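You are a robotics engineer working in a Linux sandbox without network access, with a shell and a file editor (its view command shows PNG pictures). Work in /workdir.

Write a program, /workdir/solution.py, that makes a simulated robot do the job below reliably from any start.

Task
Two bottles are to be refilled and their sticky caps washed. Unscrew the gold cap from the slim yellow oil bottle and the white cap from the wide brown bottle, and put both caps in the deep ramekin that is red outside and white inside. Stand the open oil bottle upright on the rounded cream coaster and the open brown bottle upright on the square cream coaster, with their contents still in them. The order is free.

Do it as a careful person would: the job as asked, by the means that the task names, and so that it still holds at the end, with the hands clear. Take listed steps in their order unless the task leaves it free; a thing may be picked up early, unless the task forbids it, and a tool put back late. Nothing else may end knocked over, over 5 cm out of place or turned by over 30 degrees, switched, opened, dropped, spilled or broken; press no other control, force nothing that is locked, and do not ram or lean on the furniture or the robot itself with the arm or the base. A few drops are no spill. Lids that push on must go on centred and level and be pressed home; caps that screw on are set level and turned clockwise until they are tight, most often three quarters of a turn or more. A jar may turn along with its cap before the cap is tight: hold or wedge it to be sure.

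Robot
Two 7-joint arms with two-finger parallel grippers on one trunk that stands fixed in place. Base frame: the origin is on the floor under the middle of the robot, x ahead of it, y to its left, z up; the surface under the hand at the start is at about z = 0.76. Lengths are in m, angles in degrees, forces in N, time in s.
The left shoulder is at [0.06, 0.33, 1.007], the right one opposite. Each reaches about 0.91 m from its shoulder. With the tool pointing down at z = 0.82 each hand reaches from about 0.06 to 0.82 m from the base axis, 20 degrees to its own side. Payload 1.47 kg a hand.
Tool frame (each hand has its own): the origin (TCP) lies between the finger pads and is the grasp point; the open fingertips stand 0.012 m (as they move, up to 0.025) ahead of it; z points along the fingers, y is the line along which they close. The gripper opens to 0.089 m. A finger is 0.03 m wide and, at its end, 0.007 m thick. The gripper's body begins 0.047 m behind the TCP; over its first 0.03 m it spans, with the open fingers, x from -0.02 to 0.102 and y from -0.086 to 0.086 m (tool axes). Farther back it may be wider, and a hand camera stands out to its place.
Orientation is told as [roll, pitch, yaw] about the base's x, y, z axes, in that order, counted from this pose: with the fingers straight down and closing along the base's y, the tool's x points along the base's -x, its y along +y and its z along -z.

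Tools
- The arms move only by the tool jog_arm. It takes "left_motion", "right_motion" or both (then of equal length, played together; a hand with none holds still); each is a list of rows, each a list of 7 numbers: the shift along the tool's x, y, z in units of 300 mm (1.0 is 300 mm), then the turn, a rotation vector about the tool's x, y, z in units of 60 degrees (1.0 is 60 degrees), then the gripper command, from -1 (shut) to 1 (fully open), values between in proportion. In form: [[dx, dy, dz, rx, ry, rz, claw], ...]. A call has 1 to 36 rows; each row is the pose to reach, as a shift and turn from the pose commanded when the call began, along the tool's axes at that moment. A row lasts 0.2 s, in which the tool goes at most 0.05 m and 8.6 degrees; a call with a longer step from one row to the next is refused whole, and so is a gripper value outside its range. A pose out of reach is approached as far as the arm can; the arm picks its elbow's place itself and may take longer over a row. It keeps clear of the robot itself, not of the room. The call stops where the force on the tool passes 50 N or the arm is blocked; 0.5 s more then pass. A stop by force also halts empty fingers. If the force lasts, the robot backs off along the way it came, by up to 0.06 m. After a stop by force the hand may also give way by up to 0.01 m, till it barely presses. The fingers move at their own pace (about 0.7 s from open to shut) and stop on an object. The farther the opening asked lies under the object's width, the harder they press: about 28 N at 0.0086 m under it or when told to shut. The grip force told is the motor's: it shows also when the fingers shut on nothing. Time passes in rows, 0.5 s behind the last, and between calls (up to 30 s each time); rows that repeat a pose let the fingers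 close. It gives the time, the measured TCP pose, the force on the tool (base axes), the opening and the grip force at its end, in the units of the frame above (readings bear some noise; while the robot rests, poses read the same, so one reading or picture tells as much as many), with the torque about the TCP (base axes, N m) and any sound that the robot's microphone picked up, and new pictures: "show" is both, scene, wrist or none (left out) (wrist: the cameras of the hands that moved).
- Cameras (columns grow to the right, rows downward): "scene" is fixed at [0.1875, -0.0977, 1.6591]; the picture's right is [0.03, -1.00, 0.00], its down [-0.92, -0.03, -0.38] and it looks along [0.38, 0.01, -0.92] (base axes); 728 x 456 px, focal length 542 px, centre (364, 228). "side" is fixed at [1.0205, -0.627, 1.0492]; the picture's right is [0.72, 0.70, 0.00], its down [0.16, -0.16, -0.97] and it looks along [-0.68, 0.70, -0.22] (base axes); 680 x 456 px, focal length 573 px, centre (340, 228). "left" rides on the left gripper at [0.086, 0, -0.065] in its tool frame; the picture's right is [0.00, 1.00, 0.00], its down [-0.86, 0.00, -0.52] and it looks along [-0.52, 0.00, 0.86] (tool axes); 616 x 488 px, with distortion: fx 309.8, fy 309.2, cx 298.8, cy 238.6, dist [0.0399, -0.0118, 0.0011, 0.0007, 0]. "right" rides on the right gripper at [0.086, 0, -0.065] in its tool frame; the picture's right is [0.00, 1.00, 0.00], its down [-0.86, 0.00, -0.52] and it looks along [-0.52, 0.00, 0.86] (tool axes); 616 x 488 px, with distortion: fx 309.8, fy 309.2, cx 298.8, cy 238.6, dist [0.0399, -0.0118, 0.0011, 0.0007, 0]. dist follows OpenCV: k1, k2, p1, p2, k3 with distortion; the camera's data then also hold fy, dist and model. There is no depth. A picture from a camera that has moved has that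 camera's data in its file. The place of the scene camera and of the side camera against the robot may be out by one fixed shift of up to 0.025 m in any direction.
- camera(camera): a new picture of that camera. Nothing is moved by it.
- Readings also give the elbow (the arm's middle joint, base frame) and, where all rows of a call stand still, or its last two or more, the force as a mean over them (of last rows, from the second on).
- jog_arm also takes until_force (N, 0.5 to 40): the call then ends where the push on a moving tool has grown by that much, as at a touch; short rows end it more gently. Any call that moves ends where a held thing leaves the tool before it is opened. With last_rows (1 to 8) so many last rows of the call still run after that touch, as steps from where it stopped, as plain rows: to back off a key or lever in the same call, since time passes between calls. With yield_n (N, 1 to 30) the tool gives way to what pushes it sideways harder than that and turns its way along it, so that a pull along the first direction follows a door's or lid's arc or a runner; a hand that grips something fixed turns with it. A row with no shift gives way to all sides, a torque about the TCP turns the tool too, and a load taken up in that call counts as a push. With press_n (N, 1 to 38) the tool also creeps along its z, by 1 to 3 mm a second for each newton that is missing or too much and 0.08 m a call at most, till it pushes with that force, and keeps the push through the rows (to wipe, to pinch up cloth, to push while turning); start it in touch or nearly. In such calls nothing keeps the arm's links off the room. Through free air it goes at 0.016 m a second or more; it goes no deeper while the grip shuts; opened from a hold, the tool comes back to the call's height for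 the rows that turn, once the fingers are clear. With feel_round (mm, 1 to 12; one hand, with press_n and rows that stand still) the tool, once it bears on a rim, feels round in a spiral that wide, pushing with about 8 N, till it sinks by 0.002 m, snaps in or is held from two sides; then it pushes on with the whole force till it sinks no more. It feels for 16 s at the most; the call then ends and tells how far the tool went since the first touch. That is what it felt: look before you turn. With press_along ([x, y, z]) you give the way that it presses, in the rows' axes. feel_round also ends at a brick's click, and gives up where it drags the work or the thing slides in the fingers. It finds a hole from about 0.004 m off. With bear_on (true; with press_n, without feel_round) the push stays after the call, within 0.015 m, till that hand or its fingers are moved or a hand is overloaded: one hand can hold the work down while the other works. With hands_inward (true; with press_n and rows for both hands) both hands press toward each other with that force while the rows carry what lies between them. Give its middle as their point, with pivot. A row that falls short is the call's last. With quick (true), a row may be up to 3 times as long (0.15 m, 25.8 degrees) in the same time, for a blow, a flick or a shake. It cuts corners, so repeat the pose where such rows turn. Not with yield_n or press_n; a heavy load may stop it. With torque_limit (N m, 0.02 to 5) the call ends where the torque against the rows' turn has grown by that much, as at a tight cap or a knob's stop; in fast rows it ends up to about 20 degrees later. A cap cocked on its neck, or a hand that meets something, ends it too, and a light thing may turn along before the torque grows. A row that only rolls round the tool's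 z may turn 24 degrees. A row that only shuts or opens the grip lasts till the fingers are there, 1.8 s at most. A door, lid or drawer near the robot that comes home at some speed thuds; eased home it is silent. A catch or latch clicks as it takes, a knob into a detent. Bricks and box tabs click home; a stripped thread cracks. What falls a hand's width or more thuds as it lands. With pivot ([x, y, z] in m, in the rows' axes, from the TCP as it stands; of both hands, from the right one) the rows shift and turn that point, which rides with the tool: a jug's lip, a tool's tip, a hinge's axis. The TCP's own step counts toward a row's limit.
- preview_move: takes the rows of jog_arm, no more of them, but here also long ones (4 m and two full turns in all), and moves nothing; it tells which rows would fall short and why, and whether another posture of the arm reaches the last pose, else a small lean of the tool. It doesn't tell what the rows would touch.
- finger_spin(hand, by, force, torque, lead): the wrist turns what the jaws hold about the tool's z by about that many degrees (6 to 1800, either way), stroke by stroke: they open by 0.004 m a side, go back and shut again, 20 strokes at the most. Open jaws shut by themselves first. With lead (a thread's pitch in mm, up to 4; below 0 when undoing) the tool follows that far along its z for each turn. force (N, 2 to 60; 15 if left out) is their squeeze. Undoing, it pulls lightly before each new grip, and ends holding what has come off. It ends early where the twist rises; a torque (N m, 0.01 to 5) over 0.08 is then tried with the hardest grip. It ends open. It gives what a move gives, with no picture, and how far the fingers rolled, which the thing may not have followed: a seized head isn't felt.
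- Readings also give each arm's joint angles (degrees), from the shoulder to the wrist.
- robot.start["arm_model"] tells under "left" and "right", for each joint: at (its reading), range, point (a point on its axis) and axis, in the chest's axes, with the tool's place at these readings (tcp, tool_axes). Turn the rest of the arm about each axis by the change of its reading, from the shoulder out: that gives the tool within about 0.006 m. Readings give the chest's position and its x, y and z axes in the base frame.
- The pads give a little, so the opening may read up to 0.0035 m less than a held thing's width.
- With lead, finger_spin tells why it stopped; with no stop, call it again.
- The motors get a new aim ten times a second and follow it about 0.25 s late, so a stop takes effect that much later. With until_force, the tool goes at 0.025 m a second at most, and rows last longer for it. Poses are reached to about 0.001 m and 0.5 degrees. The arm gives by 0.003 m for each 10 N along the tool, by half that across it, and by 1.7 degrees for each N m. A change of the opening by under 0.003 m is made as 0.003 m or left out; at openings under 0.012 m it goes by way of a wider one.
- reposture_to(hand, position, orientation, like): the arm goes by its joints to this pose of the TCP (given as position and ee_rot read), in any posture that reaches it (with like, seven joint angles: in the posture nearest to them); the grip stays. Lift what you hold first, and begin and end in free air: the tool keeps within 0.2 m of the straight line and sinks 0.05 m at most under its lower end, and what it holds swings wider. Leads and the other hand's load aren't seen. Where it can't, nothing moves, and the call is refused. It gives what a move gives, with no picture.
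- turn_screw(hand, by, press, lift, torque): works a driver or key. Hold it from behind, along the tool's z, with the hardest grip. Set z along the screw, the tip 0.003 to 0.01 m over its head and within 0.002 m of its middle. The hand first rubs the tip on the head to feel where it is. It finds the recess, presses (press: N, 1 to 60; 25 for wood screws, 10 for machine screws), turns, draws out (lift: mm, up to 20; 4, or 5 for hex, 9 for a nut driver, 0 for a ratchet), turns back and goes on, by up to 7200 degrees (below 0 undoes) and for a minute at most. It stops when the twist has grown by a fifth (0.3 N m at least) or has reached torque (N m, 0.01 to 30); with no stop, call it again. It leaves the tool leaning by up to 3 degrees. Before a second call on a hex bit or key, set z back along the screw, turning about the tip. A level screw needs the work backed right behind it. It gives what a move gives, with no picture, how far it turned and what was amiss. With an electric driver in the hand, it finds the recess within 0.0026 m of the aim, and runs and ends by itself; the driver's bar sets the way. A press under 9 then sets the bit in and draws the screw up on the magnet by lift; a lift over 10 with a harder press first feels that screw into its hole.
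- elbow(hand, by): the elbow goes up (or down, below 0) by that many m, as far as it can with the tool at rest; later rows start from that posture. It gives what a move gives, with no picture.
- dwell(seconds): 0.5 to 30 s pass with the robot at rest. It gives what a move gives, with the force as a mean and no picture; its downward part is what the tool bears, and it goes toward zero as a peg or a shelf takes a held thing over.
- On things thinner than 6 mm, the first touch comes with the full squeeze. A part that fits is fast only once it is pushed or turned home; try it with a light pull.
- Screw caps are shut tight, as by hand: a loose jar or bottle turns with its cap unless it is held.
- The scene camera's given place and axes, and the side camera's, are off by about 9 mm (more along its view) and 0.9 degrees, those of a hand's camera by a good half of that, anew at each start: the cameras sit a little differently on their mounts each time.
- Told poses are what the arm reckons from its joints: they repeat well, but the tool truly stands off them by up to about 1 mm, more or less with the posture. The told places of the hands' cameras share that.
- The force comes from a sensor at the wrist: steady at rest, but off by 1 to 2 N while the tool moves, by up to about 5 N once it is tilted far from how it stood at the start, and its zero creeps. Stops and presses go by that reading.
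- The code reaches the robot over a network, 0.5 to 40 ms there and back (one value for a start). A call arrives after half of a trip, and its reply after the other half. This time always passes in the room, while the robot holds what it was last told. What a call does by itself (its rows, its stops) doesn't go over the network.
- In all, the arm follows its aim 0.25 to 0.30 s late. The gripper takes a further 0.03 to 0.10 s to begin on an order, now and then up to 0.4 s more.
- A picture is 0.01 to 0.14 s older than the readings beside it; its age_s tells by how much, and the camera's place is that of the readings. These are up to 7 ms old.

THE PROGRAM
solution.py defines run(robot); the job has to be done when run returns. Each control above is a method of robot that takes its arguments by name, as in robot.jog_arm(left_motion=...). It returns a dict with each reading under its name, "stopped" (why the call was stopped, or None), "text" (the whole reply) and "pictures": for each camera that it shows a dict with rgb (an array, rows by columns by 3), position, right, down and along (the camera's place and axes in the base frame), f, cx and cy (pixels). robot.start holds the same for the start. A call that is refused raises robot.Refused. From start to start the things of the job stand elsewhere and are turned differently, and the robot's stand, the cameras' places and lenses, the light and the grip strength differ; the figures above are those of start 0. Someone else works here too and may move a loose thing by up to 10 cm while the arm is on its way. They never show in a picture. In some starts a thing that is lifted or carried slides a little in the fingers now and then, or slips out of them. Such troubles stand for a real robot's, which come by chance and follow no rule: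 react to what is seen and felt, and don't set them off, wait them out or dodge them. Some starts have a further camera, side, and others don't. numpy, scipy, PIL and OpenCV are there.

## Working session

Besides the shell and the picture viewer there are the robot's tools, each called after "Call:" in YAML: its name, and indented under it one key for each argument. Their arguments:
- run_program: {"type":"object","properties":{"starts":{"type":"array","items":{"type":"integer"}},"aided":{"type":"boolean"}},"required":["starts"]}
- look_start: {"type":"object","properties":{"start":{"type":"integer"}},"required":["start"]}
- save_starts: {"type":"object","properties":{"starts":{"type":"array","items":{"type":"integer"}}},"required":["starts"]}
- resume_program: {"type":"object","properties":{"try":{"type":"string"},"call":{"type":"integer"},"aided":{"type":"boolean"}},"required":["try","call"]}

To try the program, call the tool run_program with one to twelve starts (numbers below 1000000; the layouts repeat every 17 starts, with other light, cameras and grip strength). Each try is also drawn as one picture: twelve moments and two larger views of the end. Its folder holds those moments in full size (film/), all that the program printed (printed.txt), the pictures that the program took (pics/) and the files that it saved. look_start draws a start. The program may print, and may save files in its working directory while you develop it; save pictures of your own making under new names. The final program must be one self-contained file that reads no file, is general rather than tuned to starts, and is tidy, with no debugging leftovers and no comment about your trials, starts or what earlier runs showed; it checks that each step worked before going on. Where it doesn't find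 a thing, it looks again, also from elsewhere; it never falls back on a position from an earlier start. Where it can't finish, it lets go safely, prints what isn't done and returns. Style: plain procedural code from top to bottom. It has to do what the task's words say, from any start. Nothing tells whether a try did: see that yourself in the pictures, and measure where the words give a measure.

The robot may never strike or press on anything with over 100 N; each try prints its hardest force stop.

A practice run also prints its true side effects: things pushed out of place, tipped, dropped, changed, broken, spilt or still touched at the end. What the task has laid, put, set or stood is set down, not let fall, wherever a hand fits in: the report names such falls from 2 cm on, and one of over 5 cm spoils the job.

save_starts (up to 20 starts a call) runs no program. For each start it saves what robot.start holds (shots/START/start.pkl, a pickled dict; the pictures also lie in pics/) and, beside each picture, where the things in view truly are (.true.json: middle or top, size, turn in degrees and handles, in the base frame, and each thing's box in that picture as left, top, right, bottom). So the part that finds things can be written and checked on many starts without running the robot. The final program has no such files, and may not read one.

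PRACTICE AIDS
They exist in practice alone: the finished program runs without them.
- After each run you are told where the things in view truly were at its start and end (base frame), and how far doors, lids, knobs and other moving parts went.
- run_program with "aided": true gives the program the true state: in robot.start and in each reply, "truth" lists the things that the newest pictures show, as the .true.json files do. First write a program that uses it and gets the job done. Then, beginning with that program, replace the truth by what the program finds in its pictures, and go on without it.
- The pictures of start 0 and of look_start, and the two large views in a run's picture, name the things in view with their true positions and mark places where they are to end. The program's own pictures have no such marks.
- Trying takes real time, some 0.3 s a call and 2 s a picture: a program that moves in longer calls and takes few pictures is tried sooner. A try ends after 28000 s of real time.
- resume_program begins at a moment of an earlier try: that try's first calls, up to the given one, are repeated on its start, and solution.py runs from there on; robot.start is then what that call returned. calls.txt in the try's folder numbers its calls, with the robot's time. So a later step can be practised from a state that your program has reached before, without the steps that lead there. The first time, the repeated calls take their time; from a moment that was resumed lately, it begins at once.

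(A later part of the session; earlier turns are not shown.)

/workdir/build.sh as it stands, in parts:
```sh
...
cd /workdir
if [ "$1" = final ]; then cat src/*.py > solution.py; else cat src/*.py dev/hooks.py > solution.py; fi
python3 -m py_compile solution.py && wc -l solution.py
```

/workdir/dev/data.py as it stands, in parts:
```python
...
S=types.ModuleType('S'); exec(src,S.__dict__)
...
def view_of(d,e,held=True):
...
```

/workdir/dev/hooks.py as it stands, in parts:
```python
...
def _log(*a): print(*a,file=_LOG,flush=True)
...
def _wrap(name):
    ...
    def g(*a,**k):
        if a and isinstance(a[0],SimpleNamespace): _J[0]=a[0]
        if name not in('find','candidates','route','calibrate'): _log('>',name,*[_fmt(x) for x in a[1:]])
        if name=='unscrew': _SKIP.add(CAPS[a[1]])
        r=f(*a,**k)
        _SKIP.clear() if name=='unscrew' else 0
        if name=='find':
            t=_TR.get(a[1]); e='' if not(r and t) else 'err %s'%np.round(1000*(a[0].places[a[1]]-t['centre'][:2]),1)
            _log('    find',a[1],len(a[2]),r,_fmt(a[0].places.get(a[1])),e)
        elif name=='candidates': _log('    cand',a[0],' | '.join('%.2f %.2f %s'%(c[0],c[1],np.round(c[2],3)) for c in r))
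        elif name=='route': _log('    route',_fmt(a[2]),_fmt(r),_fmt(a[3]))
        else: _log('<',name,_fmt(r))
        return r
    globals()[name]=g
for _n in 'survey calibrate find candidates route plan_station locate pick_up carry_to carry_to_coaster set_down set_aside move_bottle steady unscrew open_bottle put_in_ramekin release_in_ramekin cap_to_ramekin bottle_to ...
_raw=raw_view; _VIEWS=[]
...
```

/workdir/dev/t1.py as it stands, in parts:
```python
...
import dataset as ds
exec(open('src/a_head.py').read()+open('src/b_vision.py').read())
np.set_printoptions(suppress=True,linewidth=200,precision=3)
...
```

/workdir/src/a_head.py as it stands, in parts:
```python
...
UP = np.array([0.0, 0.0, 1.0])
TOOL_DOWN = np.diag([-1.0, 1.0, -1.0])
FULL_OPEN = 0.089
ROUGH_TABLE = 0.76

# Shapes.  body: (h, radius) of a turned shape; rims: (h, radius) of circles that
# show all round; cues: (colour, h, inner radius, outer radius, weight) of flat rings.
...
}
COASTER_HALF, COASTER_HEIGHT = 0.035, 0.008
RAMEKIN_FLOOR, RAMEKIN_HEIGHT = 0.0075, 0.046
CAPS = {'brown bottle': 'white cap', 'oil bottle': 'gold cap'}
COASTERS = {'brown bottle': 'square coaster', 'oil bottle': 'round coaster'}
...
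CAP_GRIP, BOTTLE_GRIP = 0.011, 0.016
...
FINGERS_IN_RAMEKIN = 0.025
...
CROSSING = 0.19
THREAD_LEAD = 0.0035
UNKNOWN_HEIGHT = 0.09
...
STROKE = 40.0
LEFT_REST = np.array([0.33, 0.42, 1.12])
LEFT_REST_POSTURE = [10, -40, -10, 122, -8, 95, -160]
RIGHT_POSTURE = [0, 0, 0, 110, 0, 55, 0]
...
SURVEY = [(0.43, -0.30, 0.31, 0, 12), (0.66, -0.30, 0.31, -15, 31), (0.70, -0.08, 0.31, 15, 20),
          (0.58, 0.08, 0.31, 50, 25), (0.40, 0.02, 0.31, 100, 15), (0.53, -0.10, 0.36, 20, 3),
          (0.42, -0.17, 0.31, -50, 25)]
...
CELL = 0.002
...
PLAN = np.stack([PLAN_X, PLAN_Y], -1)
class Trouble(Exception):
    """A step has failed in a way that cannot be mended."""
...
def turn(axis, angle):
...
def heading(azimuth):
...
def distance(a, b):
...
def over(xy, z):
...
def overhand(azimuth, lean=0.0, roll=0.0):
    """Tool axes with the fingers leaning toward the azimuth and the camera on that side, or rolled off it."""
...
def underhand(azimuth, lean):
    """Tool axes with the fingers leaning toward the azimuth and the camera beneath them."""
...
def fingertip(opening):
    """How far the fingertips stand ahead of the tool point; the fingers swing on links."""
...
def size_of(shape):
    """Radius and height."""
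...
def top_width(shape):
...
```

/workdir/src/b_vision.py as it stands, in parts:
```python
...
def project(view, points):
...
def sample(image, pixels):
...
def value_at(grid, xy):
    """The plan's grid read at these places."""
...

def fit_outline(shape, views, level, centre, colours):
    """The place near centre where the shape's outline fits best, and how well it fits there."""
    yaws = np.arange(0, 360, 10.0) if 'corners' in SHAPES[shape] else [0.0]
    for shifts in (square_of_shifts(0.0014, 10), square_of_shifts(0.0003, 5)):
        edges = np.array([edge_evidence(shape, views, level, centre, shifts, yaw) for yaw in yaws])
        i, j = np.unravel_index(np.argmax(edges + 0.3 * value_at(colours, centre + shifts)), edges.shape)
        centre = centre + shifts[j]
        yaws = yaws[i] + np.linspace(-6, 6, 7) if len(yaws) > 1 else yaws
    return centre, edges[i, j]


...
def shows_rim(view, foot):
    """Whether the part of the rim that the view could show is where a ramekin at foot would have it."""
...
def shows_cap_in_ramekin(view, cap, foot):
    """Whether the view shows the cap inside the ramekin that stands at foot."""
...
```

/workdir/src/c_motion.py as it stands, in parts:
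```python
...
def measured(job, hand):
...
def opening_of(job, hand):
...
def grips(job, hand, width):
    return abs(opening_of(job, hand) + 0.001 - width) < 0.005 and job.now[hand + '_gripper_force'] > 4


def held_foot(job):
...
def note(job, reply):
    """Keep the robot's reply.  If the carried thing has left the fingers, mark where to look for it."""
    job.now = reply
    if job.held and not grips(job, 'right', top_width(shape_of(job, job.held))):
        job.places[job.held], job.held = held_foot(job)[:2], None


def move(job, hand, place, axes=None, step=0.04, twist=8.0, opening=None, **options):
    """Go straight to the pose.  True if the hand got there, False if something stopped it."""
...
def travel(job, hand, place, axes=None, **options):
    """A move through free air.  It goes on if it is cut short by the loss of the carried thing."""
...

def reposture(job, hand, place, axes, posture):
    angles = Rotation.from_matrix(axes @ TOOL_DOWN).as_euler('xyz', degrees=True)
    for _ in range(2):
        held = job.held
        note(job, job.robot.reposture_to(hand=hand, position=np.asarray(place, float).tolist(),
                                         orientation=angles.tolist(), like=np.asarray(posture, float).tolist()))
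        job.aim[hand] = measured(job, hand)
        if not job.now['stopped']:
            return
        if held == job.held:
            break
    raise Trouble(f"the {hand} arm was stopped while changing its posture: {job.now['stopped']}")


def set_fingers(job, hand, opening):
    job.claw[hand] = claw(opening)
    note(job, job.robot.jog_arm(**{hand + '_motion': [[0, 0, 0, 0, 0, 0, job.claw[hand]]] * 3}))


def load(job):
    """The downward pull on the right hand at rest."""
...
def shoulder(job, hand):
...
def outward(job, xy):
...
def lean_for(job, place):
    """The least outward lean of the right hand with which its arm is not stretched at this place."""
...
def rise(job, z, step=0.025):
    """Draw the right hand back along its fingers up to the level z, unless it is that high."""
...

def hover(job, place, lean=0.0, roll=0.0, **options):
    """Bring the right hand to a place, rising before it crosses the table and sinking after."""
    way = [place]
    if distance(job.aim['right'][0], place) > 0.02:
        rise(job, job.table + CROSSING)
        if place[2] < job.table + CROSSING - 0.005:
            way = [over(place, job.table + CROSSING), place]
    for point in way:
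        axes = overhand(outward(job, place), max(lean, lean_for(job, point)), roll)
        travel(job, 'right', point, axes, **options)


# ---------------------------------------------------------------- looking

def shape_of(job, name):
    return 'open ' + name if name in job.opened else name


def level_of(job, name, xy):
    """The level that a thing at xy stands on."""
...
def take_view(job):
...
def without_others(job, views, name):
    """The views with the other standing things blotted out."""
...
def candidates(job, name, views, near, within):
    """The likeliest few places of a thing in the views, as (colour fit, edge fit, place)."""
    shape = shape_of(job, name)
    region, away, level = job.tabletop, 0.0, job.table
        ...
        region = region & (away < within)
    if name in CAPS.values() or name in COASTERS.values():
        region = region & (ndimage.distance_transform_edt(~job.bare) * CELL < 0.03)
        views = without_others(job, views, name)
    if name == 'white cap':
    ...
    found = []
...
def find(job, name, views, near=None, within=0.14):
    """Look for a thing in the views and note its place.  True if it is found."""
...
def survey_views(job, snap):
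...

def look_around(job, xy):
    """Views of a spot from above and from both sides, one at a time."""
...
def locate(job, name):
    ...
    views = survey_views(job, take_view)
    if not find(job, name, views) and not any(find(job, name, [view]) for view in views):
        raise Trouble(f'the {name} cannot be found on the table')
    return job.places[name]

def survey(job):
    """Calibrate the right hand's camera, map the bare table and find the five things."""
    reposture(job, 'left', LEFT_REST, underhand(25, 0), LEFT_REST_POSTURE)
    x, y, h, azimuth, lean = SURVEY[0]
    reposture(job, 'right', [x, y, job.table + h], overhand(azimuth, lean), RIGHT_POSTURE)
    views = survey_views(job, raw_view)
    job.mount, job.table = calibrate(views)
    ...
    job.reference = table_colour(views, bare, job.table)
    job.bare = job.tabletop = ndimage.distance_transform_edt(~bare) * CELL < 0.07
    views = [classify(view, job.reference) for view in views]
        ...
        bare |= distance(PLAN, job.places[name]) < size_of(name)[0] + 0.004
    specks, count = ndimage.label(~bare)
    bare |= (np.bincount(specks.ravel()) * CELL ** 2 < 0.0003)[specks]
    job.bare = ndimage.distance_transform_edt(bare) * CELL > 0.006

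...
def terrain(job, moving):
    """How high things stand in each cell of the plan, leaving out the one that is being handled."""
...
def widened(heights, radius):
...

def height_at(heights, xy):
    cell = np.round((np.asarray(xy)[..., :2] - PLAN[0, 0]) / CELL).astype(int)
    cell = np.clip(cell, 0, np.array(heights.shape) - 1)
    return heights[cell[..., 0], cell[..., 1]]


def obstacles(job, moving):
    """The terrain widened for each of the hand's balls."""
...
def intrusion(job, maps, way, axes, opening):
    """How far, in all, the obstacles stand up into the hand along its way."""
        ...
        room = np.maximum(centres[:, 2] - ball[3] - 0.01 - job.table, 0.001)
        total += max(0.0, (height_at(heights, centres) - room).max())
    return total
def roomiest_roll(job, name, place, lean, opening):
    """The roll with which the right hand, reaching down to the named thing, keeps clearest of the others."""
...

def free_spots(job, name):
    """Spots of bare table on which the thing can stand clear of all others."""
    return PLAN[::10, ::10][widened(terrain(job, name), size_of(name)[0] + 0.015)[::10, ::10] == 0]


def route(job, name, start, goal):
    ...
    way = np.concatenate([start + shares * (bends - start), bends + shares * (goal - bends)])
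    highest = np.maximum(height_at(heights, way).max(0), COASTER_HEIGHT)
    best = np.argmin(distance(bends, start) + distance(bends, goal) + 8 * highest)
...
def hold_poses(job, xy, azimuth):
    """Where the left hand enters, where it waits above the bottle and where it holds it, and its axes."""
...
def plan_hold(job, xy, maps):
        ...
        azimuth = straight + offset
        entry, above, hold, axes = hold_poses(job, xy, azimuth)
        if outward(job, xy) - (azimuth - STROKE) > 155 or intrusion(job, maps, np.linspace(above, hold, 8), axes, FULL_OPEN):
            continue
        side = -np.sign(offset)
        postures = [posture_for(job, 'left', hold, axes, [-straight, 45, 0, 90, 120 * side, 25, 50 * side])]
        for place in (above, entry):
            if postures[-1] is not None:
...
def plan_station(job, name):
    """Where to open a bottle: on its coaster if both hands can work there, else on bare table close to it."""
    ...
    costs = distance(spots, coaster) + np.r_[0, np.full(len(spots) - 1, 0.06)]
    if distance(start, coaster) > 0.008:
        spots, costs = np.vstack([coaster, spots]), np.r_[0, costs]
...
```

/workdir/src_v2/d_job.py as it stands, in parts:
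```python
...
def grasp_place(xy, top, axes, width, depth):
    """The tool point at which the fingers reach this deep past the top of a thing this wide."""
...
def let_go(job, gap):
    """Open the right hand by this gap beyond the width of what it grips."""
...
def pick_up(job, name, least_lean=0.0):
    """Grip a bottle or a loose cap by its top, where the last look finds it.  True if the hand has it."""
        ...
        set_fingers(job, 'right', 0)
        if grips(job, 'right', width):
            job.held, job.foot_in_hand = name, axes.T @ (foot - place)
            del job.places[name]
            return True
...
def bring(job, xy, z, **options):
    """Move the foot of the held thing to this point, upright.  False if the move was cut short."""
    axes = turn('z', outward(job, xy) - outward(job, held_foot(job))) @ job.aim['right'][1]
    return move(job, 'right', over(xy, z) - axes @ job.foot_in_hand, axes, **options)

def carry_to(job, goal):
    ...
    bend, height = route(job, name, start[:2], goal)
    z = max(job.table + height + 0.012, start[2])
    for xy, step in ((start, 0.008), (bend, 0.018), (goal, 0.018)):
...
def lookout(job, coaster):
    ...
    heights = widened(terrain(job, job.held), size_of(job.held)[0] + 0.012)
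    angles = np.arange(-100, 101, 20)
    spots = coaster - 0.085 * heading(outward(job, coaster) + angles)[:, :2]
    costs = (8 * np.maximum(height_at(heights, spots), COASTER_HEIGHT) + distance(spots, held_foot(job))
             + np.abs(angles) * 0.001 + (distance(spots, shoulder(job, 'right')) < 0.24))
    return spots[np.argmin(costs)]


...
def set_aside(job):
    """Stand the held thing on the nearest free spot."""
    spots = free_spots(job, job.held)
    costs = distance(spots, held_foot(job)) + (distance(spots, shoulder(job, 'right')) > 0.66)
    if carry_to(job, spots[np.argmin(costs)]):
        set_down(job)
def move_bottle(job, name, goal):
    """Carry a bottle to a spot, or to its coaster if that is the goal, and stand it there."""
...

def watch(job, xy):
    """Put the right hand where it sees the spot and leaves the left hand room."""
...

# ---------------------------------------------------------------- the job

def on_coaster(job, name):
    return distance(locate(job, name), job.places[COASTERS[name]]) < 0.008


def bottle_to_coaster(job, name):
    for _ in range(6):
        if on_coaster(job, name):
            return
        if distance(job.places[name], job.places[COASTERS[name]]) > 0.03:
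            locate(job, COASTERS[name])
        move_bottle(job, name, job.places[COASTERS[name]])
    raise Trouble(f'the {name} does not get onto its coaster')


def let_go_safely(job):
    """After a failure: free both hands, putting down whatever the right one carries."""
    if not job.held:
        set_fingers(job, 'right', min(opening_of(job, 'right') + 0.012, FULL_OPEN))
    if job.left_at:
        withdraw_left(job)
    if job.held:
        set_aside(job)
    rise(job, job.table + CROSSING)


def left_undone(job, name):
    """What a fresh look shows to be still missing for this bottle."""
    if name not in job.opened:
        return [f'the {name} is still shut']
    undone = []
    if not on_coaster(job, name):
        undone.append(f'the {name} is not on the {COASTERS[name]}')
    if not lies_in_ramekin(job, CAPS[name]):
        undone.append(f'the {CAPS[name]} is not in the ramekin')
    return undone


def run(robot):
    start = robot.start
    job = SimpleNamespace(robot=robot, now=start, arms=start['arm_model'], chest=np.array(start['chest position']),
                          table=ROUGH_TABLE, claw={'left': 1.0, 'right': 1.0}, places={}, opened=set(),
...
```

View /workdir/view/a.png

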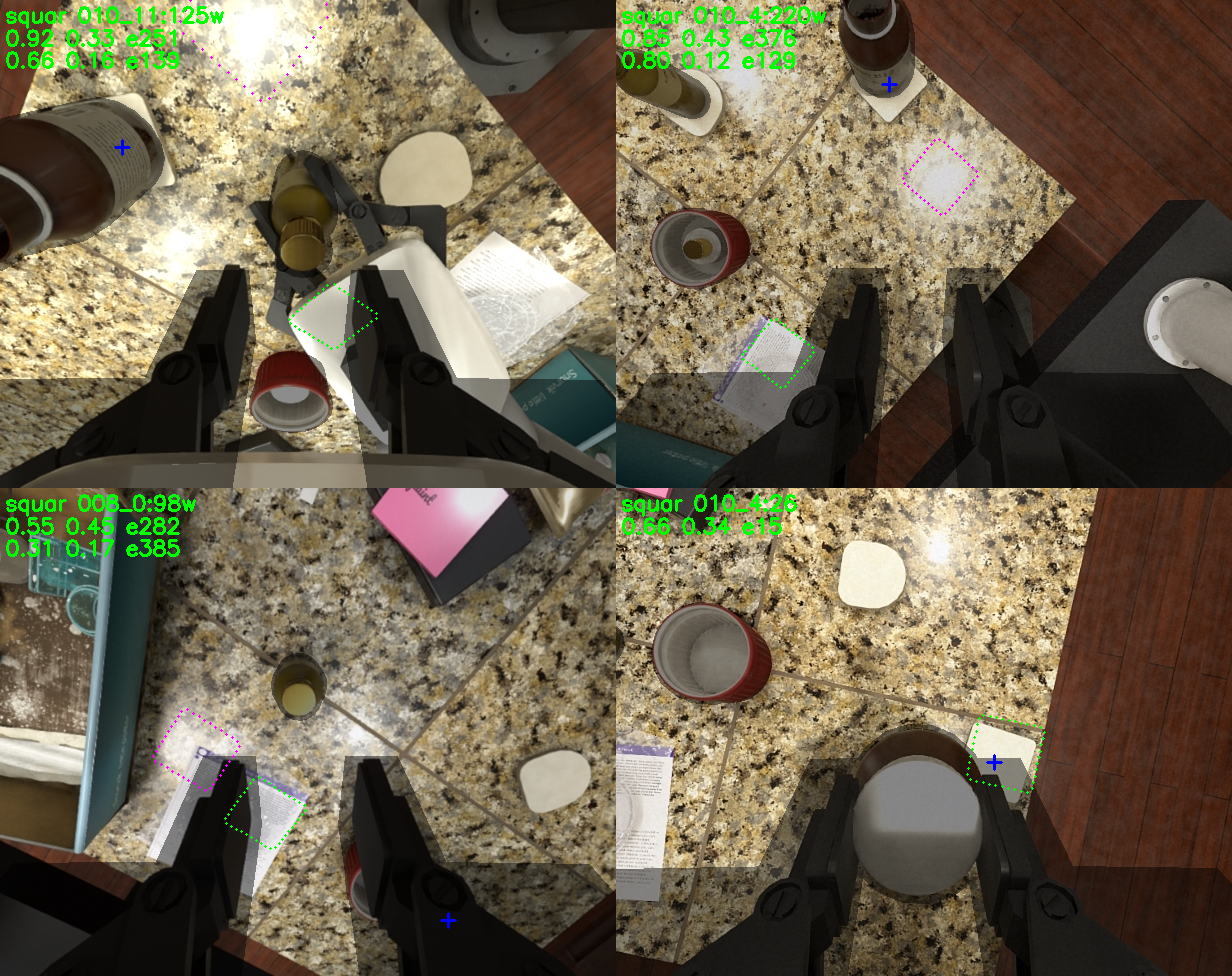

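```bash
cd /workdir && grep -h 'left \[' runs/008*/log.txt runs/010*/log.txt | sed 's/.* w \([0-9.]*\) \([0-9.]*\) F.*/\1 \2/' | awk '$2>5{print $1}' | sort | uniq -c | tr '\n' ' '; echo; grep -h 'right \[' runs/008*/log.txt runs/010*/log.txt | sed 's/.* w \([0-9.]*\) \([0-9.]*\) F.*/\1 \2/' | awk '$2>5{printf "%.3f\n", $1}' | sort | uniq -c | tr '\n' ' '
python3 - <<'E'
def sub(p,pairs):
    s=open(p).read()
    for a,b in pairs:
        assert s.count(a)==1,(p,a,s.count(a))
        s=s.replace(a,b)
    open(p,'w').write(s)
def between(p,start,end,new):
    s=open(p).read(); a=s.index(start); b=s.index(end,a) if end else len(s)
    open(p,'w').write(s[:a]+new+s[b:])

H='src/a_head.py'
between(H,'# Shapes.','COASTER_HALF,','''# Shapes.  body: (h, radius) of a turned shape; rims: (h, radius) of circles that show all round;
# corners: radii of a coaster's corners; cues: (colour, h, inner radius, outer radius, weight) of
# flat rings; least: the colour fit and the edge fit from which the shape counts as seen.
BROWN_BODY = [(0.002, 0.0335), (0.070, 0.0335), (0.080, 0.0325), (0.090, 0.029), (0.102, 0.0215)]
OIL_BODY = [(0.002, 0.020), (0.066, 0.020), (0.075, 0.0185), (0.084, 0.0145), (0.092, 0.009)]
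BROWN_CUES = [('brown', 0.082, 0.023, 0.032, 1.0), ('brown', 0.082, 0.045, 0.060, -0.7)]
OIL_CUES = [('yellow', 0.076, 0.0, 0.018, 0.8), ('yellow', 0.076, 0.030, 0.045, -0.8)]
COASTER_CUES = [('plain', 0.008, 0.0, 0.030, 1.0), ('plain', 0.008, 0.050, 0.062, -0.8)]
SHAPES = {
    'brown bottle': dict(
        body=BROWN_BODY + [(0.110, 0.0225), (0.129, 0.0225)], rims=[(0.129, 0.0222)], least=(0.45, 0.29),
        cues=BROWN_CUES + [('white', 0.129, 0.0, 0.020, 0.5), ('white', 0.129, 0.030, 0.040, -0.3)]),
    'open brown bottle': dict(
        body=BROWN_BODY + [(0.107, 0.023), (0.108, 0.0192), (0.126, 0.0192)],
        rims=[(0.126, 0.018), (0.107, 0.0235)], least=(0.45, 0.265),
        cues=BROWN_CUES + [('dark', 0.126, 0.0, 0.015, 0.4), ('dark', 0.126, 0.040, 0.050, -0.3)]),
    'oil bottle': dict(
        body=OIL_BODY + [(0.100, 0.012), (0.116, 0.012)], rims=[(0.116, 0.0118)], least=(0.45, 0.22),
        cues=OIL_CUES + [('yellow', 0.104, 0.0, 0.011, 0.3), ('yellow', 0.116, 0.018, 0.028, -0.2)]),
    'open oil bottle': dict(
        body=OIL_BODY + [(0.096, 0.012), (0.097, 0.009), (0.113, 0.009)],
        rims=[(0.113, 0.008), (0.096, 0.0128)], least=(0.45, 0.22),
        cues=OIL_CUES + [('yellow', 0.095, 0.0, 0.010, 0.2)]),
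    'ramekin': dict(
        body=[(0.002, 0.039), (0.034, 0.0425), (0.036, 0.044), (0.046, 0.044)],
        rims=[(0.046, 0.0433)], least=(0.65, 0.22),
        cues=[('red', 0.046, 0.0425, 0.0455, 1.2), ('red', 0.046, 0.024, 0.036, -1.2),
              ('red', 0.046, 0.056, 0.066, -0.4)]),
    'white cap': dict(
        body=[(0.0, 0.0225), (0.019, 0.0225)], rims=[(0.019, 0.0222)], least=(0.4, 0.3),
        cues=[('white', 0.019, 0.0, 0.020, 1.0), ('white', 0.019, 0.028, 0.036, -0.8)]),
    'gold cap': dict(
        body=[(0.0, 0.012), (0.016, 0.012)], rims=[(0.016, 0.0118)], least=(0.42, 0.2),
        cues=[('gold', 0.012, 0.0, 0.011, 1.0), ('gold', 0.012, 0.018, 0.028, -0.8)]),
    'square coaster': dict(corners=[0.006, 0.006, 0.006, 0.006], least=(0.5, 0.4), cues=COASTER_CUES),
    'round coaster': dict(corners=[0.035, 0.016, 0.016, 0.035], least=(0.5, 0.38), cues=COASTER_CUES),
}
''')
sub(H,[("THREAD_LEAD = 0.0035","# A bottle this close to a spot counts as standing on it.\nON_SPOT = 0.010\n# Fingers that shut further than this hold nothing.\nEMPTY_GRIP = 0.010\nTHREAD_LEAD = 0.0035")])

M='src/c_motion.py'
sub(M,[("return abs(opening_of(job, hand) + 0.001 - width) < 0.005 and job.now[hand + '_gripper_force'] > 4","return abs(opening_of(job, hand) + 0.0007 - width) < 0.003"),
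("if job.held and not grips(job, 'right', top_width(shape_of(job, job.held))):","if job.held and opening_of(job, 'right') < EMPTY_GRIP:"),
("""    if name in CAPS.values() or name in COASTERS.values():
        region = region & (ndimage.distance_transform_edt(~job.bare) * CELL < 0.03)
""","""    if name in CAPS.values() or name in COASTERS.values():
        region = region & (gap_to(job.bare) < (0.03 if name in CAPS.values() else 0.01))
"""),
("ndimage.distance_transform_edt(~bare) * CELL < 0.07","gap_to(bare) < 0.07"),
("ndimage.distance_transform_edt(bare) * CELL > 0.006","gap_to(~bare) > 0.006"),
("specks, count = ndimage.label(~bare)","specks, _ = ndimage.label(~bare)"),
("""def height_at(heights, xy):
    cell = np.round((np.asarray(xy)[..., :2] - PLAN[0, 0]) / CELL).astype(int)
    cell = np.clip(cell, 0, np.array(heights.shape) - 1)
    return heights[cell[..., 0], cell[..., 1]]


""",""),
("height_at(heights, centres)","value_at(heights, centres)"),("height_at(heights, way)","value_at(heights, way)"),
('''def free_spots(job, name):
    """Spots of bare table on which the thing can stand clear of all others."""
    return PLAN[::10, ::10][widened(terrain(job, name), size_of(name)[0] + 0.015)[::10, ::10] == 0]
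''','''def room_at(job, name, xy):
    """How far the named thing, standing at xy, would be from other things and from the table's edge."""
    return value_at(gap_to(terrain(job, name) > 0), xy) - size_of(name)[0]


def free_spots(job, name):
    spots = PLAN[::10, ::10].reshape(-1, 2)
    return spots[room_at(job, name, spots) > 0.015]
'''),
("""        entry, above, hold, axes = hold_poses(job, xy, azimuth)
        if outward(job, xy) - (azimuth - STROKE) > 155 or intrusion(job, maps, np.linspace(above, hold, 8), axes, FULL_OPEN):
            continue
""","""        entry, above, hold, axes = hold_poses(job, xy, azimuth)
        tried = any(distance(xy, spot) < 0.02 and abs(azimuth - angle) < 12 for spot, angle in job.holds_tried)
        twisted = outward(job, xy) - (azimuth - STROKE) > 155
        if tried or twisted or intrusion(job, maps, np.linspace(above, hold, 8), axes, FULL_OPEN):
            continue
"""),
("if distance(start, coaster) > 0.008:","if distance(start, coaster) > ON_SPOT:"),
])
between(M,'def reposture(','def set_fingers','''def reposture(job, hand, place, axes, posture):
    angles = Rotation.from_matrix(axes @ TOOL_DOWN).as_euler('xyz', degrees=True)
    for _ in range(4):
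        held = job.held
        try:
            note(job, job.robot.reposture_to(hand=hand, position=np.asarray(place, float).tolist(),
                                             orientation=angles.tolist(), like=np.asarray(posture, float).tolist()))
        except job.robot.Refused:
            start = job.aim[hand][0]
            move(job, hand, start + 0.15 * (place - start) + 0.02 * UP)
            continue
        job.aim[hand] = measured(job, hand)
        if not job.now['stopped']:
            return
        if held == job.held:
            break
    raise Trouble(f'the {hand} arm cannot change its posture')


''')
between(M,'def hover(','# ---------------------------------------------------------------- looking','''def hover(job, place, lean=0.0, roll=0.0, **options):
    """Bring the right hand to a place, rising before it crosses the table and sinking after."""
    way = [place]
    if distance(job.aim['right'][0], place) > 0.02:
        rise(job, job.table + CROSSING)
        if place[2] < job.table + CROSSING - 0.005:
            way = [over(place, job.table + CROSSING), place]
    for point in way:
        start, frame = job.aim['right']
        axes = overhand(outward(job, place), max(lean, lean_for(job, point)), roll)
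        # The wrist cannot roll round the back, so a wide roll goes by way of the front.
        if frame[:, 1] @ axes[:, 1] < -0.5:
            middle = (start + point) / 2
            travel(job, 'right', middle, overhand(outward(job, middle), lean_for(job, middle)))
        travel(job, 'right', point, axes, **options)


''')
between(M,'def look_around(','def survey(job)','''def look_around(job, name):
    """Views of a thing's last place, one at a time: from close above it, then wider from both sides."""
    xy = job.places[name]
    back = -0.25 * size_of(name)[1] * heading(outward(job, xy))
    for side, h, lean in ((0.0, CROSSING + 0.005, 0), (0.11, 0.27, 10), (-0.11, 0.27, 10)):
        hover(job, over(xy, job.table + h) + back + side * heading(outward(job, xy) + 90), lean)
        yield take_view(job)


def find_in_survey(job, name, views):
    return find(job, name, views) or any(find(job, name, [view]) for view in views)


def locate(job, name):
    """Find a thing afresh, around its last place or else anywhere on the table, and measure it from close by."""
    last = job.places.get(name)
    if last is None or not any(find(job, name, [view], last) for view in look_around(job, name)):
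        if not find_in_survey(job, name, survey_views(job, take_view)):
            raise Trouble(f'the {name} cannot be found on the table')
    hand = job.aim['right'][0]
    if distance(hand, job.places[name]) > 0.06 or hand[2] > job.table + CROSSING + 0.02:
        find(job, name, [next(look_around(job, name))], job.places[name], within=0.03)
    return job.places[name]


def straighten_right(job):
    x, y, h, azimuth, lean = SURVEY[0]
    reposture(job, 'right', np.array([x, y, job.table + h]), overhand(azimuth, lean), RIGHT_POSTURE)


''')
sub(M,[("""    x, y, h, azimuth, lean = SURVEY[0]
    reposture(job, 'right', [x, y, job.table + h], overhand(azimuth, lean), RIGHT_POSTURE)
    views = survey_views(job, raw_view)""","""    straighten_right(job)
    views = survey_views(job, raw_view)"""),
("        if not find(job, name, views) and not any(find(job, name, [view]) for view in views):\n            locate","        if not find_in_survey(job, name, views):\n            locate")])
sub('src/b_vision.py',[('def fit_outline(','''def gap_to(cells):
    """For each cell of the plan, the distance to the nearest of these cells."""
    return ndimage.distance_transform_edt(~cells) * CELL


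def fit_outline(''')])

J='src/d_job.py'
sub(J,[("""        if grips(job, 'right', width):
            job.held, job.foot_in_hand = name, axes.T @ (foot - place)
""","""        if grips(job, 'right', width) if name in COASTERS else opening_of(job, 'right') > EMPTY_GRIP:
            job.held, job.foot_in_hand, job.tilt = name, axes.T @ (foot - place), (lean, roll)
"""),
("    axes = turn('z', outward(job, xy) - outward(job, held_foot(job))) @ job.aim['right'][1]\n","    axes = overhand(outward(job, xy), *job.tilt)\n"),
("z = max(job.table + height + 0.012, start[2])","z = max(job.table + height + BOTTLE_GRIP + 0.001, start[2])"),
("""    angles = np.arange(-100, 101, 20)
    spots = coaster - 0.085 * heading(outward(job, coaster) + angles)[:, :2]
    costs = (8 * np.maximum(height_at(heights, spots), COASTER_HEIGHT) + distance(spots, held_foot(job))
             + np.abs(angles) * 0.001 + (distance(spots, shoulder(job, 'right')) < 0.24))
    return spots[np.argmin(costs)]
""","""    angles, reaches = (grid.ravel() for grid in np.meshgrid(np.arange(-60, 61, 15), (0.07, 0.09, 0.11)))
    spots = coaster - reaches[:, None] * heading(outward(job, coaster) + angles)[:, :2]
    costs = (8 * np.maximum(value_at(heights, spots), COASTER_HEIGHT) + distance(spots, held_foot(job))
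             + 0.002 * np.abs(angles) + 2 * np.abs(reaches - 0.09)
             + 5 * np.maximum(0.24 - distance(spots, shoulder(job, 'right')), 0))
    return spots[np.argmin(costs)]
"""),
('''    """Stand the held thing on the nearest free spot."""
    spots = free_spots(job, job.held)
    costs = distance(spots, held_foot(job)) + (distance(spots, shoulder(job, 'right')) > 0.66)
''','''    """Stand the held thing on a free spot near by, with room for the hand."""
    spots = free_spots(job, job.held)
    reach = distance(spots, shoulder(job, 'right'))
    costs = (distance(spots, held_foot(job)) - 4 * np.minimum(room_at(job, job.held, spots), 0.08)
             + (reach > 0.55) + (reach < 0.25))
'''),
])
between(J,'def watch(','# ---------------------------------------------------------------- the job','''def stand_by(job, xy, side, h):
    """Put the right hand beside the spot, looking at it and leaving the left hand room."""
    rise(job, job.table + CROSSING + 0.01)
    travel(job, 'right', over(xy, job.table + h) + 0.13 * heading(side), overhand(side))


def open_side(job, xy, azimuth):
    """The side of the bottle, away from the left arm, on which the right hand is over the most open table."""
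    spots = {side: over(xy, job.table + 0.2) + 0.13 * heading(side) for side in range(-140, 21, 20)}
    sides = [side for side, spot in spots.items() if abs(side - azimuth) <= 100 and lean_for(job, spot) == 0
             and distance(spot, shoulder(job, 'right')) > 0.25 and outward(job, spot) - side < 150]
    inside = gap_to(~job.bare) - gap_to(job.bare)
    return max(sides, key=lambda side: value_at(inside, spots[side]), default=WATCH_SIDE)


def withdraw_left(job):
    xy, azimuth = job.left_at
    entry, above, _, _ = hold_poses(job, xy, azimuth)
    stand_by(job, xy, open_side(job, xy, azimuth) if job.held else WATCH_SIDE, CROSSING + 0.01)
    if distance(measured(job, 'left')[0], above) < 0.05:
        set_fingers(job, 'left', FULL_OPEN)
        travel(job, 'left', above, step=0.02)
        travel(job, 'left', entry)
    reposture(job, 'left', LEFT_REST, underhand(25, 0), LEFT_REST_POSTURE)
    job.left_at = None


def steady(job, name, azimuth, posture):
    """Take hold of the standing bottle with the left hand.  True if it has it."""
    xy, ramekin = job.places[name], job.places['ramekin']
    entry, above, hold, axes = hold_poses(job, xy, azimuth)
    stand_by(job, xy, WATCH_SIDE, CROSSING + 0.04)
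    job.left_at = xy, azimuth
    job.holds_tried.append(job.left_at)
    reposture(job, 'left', entry, axes, posture)
    travel(job, 'left', above, axes, opening=FULL_OPEN)
    view = take_view(job)
    find(job, 'ramekin', [view], ramekin)
    if not find(job, name, [view], xy) or distance(job.places[name], xy) > ON_SPOT:
        return False
    if distance(job.places['ramekin'], ramekin) > ON_SPOT or not move(job, 'left', hold, step=0.01, until_force=5):
        return False
    set_fingers(job, 'left', 0)
    return grips(job, 'left', 2 * size_of(name)[0])


def unscrew(job, name, azimuth):
    """Turn the cap of the steadied bottle anticlockwise, stroke by stroke, until a light pull lifts it."""
    cap, xy = CAPS[name], job.places[name]
    width = top_width(cap)
    first, last = overhand(azimuth - STROKE), overhand(azimuth + STROKE)
    top = level_of(job, name, xy) + size_of(name)[1]
    place = grasp_place(xy, top, first, width, CAP_GRIP)
    travel(job, 'right', place + 0.075 * UP, overhand(azimuth), opening=width + 0.02)
    travel(job, 'right', place + 0.045 * UP, first)
    if find(job, name, [take_view(job)], xy, within=0.015):
        place = grasp_place(job.places[name], top, first, width, CAP_GRIP)
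    if not move(job, 'right', place, step=0.006, opening=width + 0.012, until_force=4):
        return
    slack, highest = load(job), place[2] + 0.004
    for _ in range(12):
        set_fingers(job, 'right', 0)
        if grips(job, 'right', top_width('open ' + name)):
            job.places[cap] = xy
            job.opened.add(name)
            break
        place = over(place, min(place[2] + THREAD_LEAD * 2 * STROKE / 360, highest))
        if not grips(job, 'right', width) or not move(job, 'right', place, last):
            break
        move(job, 'right', place + 0.005 * UP, step=0.003)
        if load(job) - slack < 1.5 and move(job, 'right', place + 0.025 * UP, step=0.003, until_force=4):
            if grips(job, 'right', width) and grips(job, 'left', 2 * size_of(name)[0]):
                job.held, job.tilt = cap, (0.0, 0.0)
                job.foot_in_hand = (fingertip(width) - CAP_GRIP + size_of(cap)[1]) * UP
                job.opened.add(name)
                return
        if grips(job, 'right', width):
            move(job, 'right', place, last, step=0.003)
        set_fingers(job, 'right', width + 0.012)
        if job.aim['right'][0][2] > place[2] + 0.002 and not move(job, 'right', place, step=0.003, until_force=4):
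            break
        travel(job, 'right', place, first, twist=20)
    set_fingers(job, 'right', width + 0.012)


def open_bottle(job, name):
    """Stand the bottle where both hands can work on it and take its cap off."""
    station = None
    for _ in range(7):
        xy = locate(job, name)
        if station is None or distance(xy, station) > ON_SPOT:
            station, (azimuth, posture) = plan_station(job, name)
        if distance(xy, station) > ON_SPOT:
            move_bottle(job, name, station)
            continue
        if steady(job, name, azimuth, posture):
            unscrew(job, name, azimuth)
        withdraw_left(job)
        if name in job.opened:
            job.holds_tried.clear()
            return
        station = None
    raise Trouble(f'the {CAPS[name]} does not come off')


# ---------------------------------------------------------------- the ramekin

def lies_in_ramekin(job, cap):
    foot = over(locate(job, 'ramekin'), job.table)
    return any(shows_cap_in_ramekin(without_others(job, [view], 'ramekin')[0], cap, foot)
               for view in look_around(job, 'ramekin'))


def release_in_ramekin(job, slack):
    """Let go of the cap and rise out of the ramekin with nothing hanging on the fingers."""
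    width = opening_of(job, 'right')
    for _ in range(3):
        depth = job.aim['right'][0]
        let_go(job, 0.004)
        rise(job, depth[2] + 0.006, step=0.003)
        if load(job) - slack > 1.0:
            set_fingers(job, 'right', width - 0.005)
            set_fingers(job, 'right', width + 0.003)
        rise(job, depth[2] + 0.03, step=0.004)
        set_fingers(job, 'right', 0)
        if opening_of(job, 'right') < EMPTY_GRIP:
            break
        move(job, 'right', depth, step=0.003, until_force=3)


def put_in_ramekin(job):
    """Set the held cap down in the middle of the ramekin, on the floor or on the cap that lies there."""
    width, top = opening_of(job, 'right'), job.table + FINGERS_IN_RAMEKIN + CAP_GRIP
    for _ in range(4):
        xy = job.places['ramekin']
        lean = lean_for(job, over(xy, job.table + 0.08))
        lowest = grasp_place(xy, top, overhand(outward(job, xy), lean), width, CAP_GRIP)
        roll = roomiest_roll(job, 'ramekin', lowest, lean, width)
        axes = overhand(outward(job, xy), lean, roll)
        hover(job, over(lowest - 0.03 * axes[:, 0], job.table + 0.16), lean, roll)
        if job.held and not find(job, 'ramekin', [take_view(job)], xy):
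            locate(job, 'ramekin')
        elif job.held and distance(job.places['ramekin'], xy) < 0.015:
            lowest = lowest + over(job.places['ramekin'] - xy, 0.0)
            travel(job, 'right', lowest + 0.045 * UP, axes, step=0.025)
            slack = load(job)
            if job.held:
                move(job, 'right', lowest, step=0.004, until_force=3)
            if job.held and shows_rim(take_view(job), over(job.places['ramekin'], job.table)):
                release_in_ramekin(job, slack)
            rise(job, job.table + CROSSING)
        if not job.held:
            return
    raise Trouble('the ramekin does not stay in one place')


def cap_to_ramekin(job, cap):
    """See that the cap ends in the ramekin, fetching it from the table if it has got away."""
    for _ in range(5):
        if job.held:
            put_in_ramekin(job)
        if lies_in_ramekin(job, cap):
            job.places.pop(cap, None)
            return
        job.places.setdefault(cap, job.places['ramekin'])
        locate(job, cap)
        pick_up(job, cap)
    raise Trouble(f'the {cap} does not get into the ramekin')


''')
sub(H,[("LEFT_REST = ","# The side of the bottle from which the right hand watches the left one come.\nWATCH_SIDE = -100\nLEFT_REST = ")])
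between(J,'def on_coaster(',None,'''def on_coaster(job, name):
    return distance(locate(job, name), job.places[COASTERS[name]]) < ON_SPOT


def bottle_to_coaster(job, name):
    for _ in range(5):
        if on_coaster(job, name):
            return
        if distance(job.places[name], job.places[COASTERS[name]]) > 0.06:
            locate(job, COASTERS[name])
        move_bottle(job, name, job.places[COASTERS[name]])
    raise Trouble(f'the {name} does not get onto its coaster')


def let_go_safely(job):
    """After a failure: free both hands, putting down whatever the right one carries."""
    if not job.held:
        set_fingers(job, 'right', min(opening_of(job, 'right') + 0.012, FULL_OPEN))
    if job.left_at:
        withdraw_left(job)
    if job.held:
        set_aside(job)
    rise(job, job.table + CROSSING + 0.05)
    straighten_right(job)


def left_undone(job, name):
    """What a fresh look shows to be still missing for this bottle."""
    if name not in job.opened:
        return [f'the {name} is still shut']
    undone = []
    try:
        if not lies_in_ramekin(job, CAPS[name]):
            undone.append(f'the {CAPS[name]} is not in the ramekin')
        if not on_coaster(job, name):
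            undone.append(f'the {name} is not on the {COASTERS[name]}')
    except Trouble as trouble:
        undone.append(str(trouble))
    return undone


def run(robot):
    start = robot.start
    job = SimpleNamespace(robot=robot, now=start, arms=start['arm_model'], chest=np.array(start['chest position']),
                          table=ROUGH_TABLE, claw={'left': 1.0, 'right': 1.0}, places={}, opened=set(),
                          held=None, left_at=None, holds_tried=[])
    job.aim = {hand: measured(job, hand) for hand in ('left', 'right')}
    undone = {name: [f'the {name} and its cap are not known to be in their places'] for name in COASTERS}
    try:
        survey(job)
        for _ in range(3):
            for name in [name for name in COASTERS if undone[name]]:
                try:
                    if name not in job.opened:
                        open_bottle(job, name)
                    cap_to_ramekin(job, CAPS[name])
                    bottle_to_coaster(job, name)
                except (Trouble, robot.Refused) as trouble:
                    print('Trouble:', trouble)
                    let_go_safely(job)
            views = survey_views(job, take_view)
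            for coaster in COASTERS.values():
                find(job, coaster, views)
            undone = {name: left_undone(job, name) for name in COASTERS}
            if not any(undone.values()):
                break
        hover(job, np.array([0.4, -0.25, job.table + 0.33]))
    except (Trouble, robot.Refused) as trouble:
        print('Giving up:', trouble)
    for item in sum(undone.values(), []):
        print('Not done:', item)
''')
sub('dev/hooks.py',[("'%.2f %.2f %s'%(c[0],c[1],np.round(c[2],3)) for c in r))","'%.2f %.2f %s'%(c[0],c[1],np.round(c[2],3)) for c in r))"+""),("_log('    cand',a[0],","_log('    cand',a[1],"),("let_go_safely stand_up'","let_go_safely stand_up open_side shows_rim'")])
E
./build.sh; python3 -m pyflakes solution.py 2>/dev/null | head
```

```text
      1 0.0383       1 0.0384       3 0.0387       1 0.0391       1 0.0392       2 0.0393       2 0.0396       1 0.0397       1 0.0645       1 0.0651       1 0.0652       1 0.0653       1 0.0654       1 0.0657       2 0.066       4 0.0664 
    217 0.000      26 0.016      47 0.018       1 0.019     873 0.023     281 0.024      15 0.025       1 0.027      26 0.038      30 0.039     471 0.044 1309 solution.py
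```

```bash
cd /workdir && cat > dev/edit.py <<'E'
def sub(p,*pairs):
    p='/workdir/'+p; s=open(p).read()
    for a,b in pairs:
        assert s.count(a)==1,(p,a,s.count(a))
        s=s.replace(a,b)
    open(p,'w').write(s)
def between(p,start,end,new):
    p='/workdir/'+p; s=open(p).read(); a=s.index(start); b=s.index(end,a) if end else len(s)
    open(p,'w').write(s[:a]+new+s[b:])
H,V,M,J='src/a_head.py','src/b_vision.py','src/c_motion.py','src/d_job.py'
E
python3 - <<'E'
import sys; sys.path.insert(0,'dev')
from edit import *
between(M,'def hover(','# ---------------------------------------------------------------- looking','''def hover(job, place, lean=0.0, roll=0.0, **options):
    """Bring the right hand to a place, rising before it crosses the table or rolls, and sinking after."""
    azimuth, way = outward(job, place), [place]
    alike = job.aim['right'][1][:, 1] @ overhand(azimuth, 0, roll)[:, 1]
    if distance(job.aim['right'][0], place) > 0.02 or alike < 0.9:
        rise(job, job.table + CROSSING)
        if place[2] < job.table + CROSSING - 0.005:
            way = [over(place, job.table + CROSSING), place]
    # The wrist cannot roll round the back, so a wide roll goes by way of the front.
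    if alike < -0.5:
        middle = (job.aim['right'][0] + way[0]) / 2
        travel(job, 'right', middle, overhand(outward(job, middle), lean_for(job, middle)))
    for point in way:
        travel(job, 'right', point, overhand(azimuth, max(lean, lean_for(job, point)), roll), **options)


''')
sub(M,("""    return abs(opening_of(job, hand) + 0.0007 - width) < 0.003
""","""    \"\"\"Whether the shut fingers stand as they would on a thing this wide; their pads give a little.\"\"\"
    return abs(opening_of(job, hand) + 0.0007 - width) < (0.003 if hand == 'right' else 0.006)
"""))
E
cat > dev/rim.py <<'E'
import sys; sys.path.insert(0,'dev')
from data import *
def frac(view,foot):
    rings = foot + S.RAMEKIN_HEIGHT * S.UP + np.linspace(0.040, 0.049, 19)[:, None, None] * S.heading(np.arange(0, 360, 5))
    pixels = S.project(view, rings)
    seen = S.sample(view['clear'], pixels).min(0) > 0.5
    return '%d/%d'%((S.sample(view['colours']['red'], pixels).max(0) > 0.5)[seen].sum(), seen.sum())
for r in sorted(sum((glob.glob('runs/%s*'%p) for p in sys.argv[1].split(',')),[])):
    d=load(r); out=[]
    for e in d['views']:
        if not e['held'] or 'cap' not in e['held'][0]: continue
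        f=foot(e,'ramekin'); f[2]=d['table']
        if np.linalg.norm(f[:2]-e['pose'][0][:2])<0.025 and e['pose'][0][2]<0.88:
            v=view_of(d,e); out.append(frac(v,f)+'('+' '.join(frac(v,f+0.02*S.heading(a)) for a in(0,90,180))+')')
    print(r,*out[:2])
E
python3 dev/rim.py 008,010; ./build.sh
```

```text
runs/008_start0
runs/008_start1
runs/008_start2
runs/008_start3
runs/010_start10 32/32(10/42 12/41 2/21)
runs/010_start11 39/39(15/49 11/41 7/28)
runs/010_start4 33/33(18/43 13/41 4/20) 41/41(21/48 13/47 6/32)
runs/010_start5 41/41(17/51 10/42 7/30)
runs/010_start6 39/39(11/48 8/37 5/29)
runs/010_start7 31/31(9/41 8/40 7/21) 38/43(11/47 10/43 2/27)
runs/010_start8 34/34(16/46 12/43 6/23)
runs/010_start9 31/31(17/41 12/43 3/21) 40/40(20/47 12/47 7/32)
1309 solution.py
```

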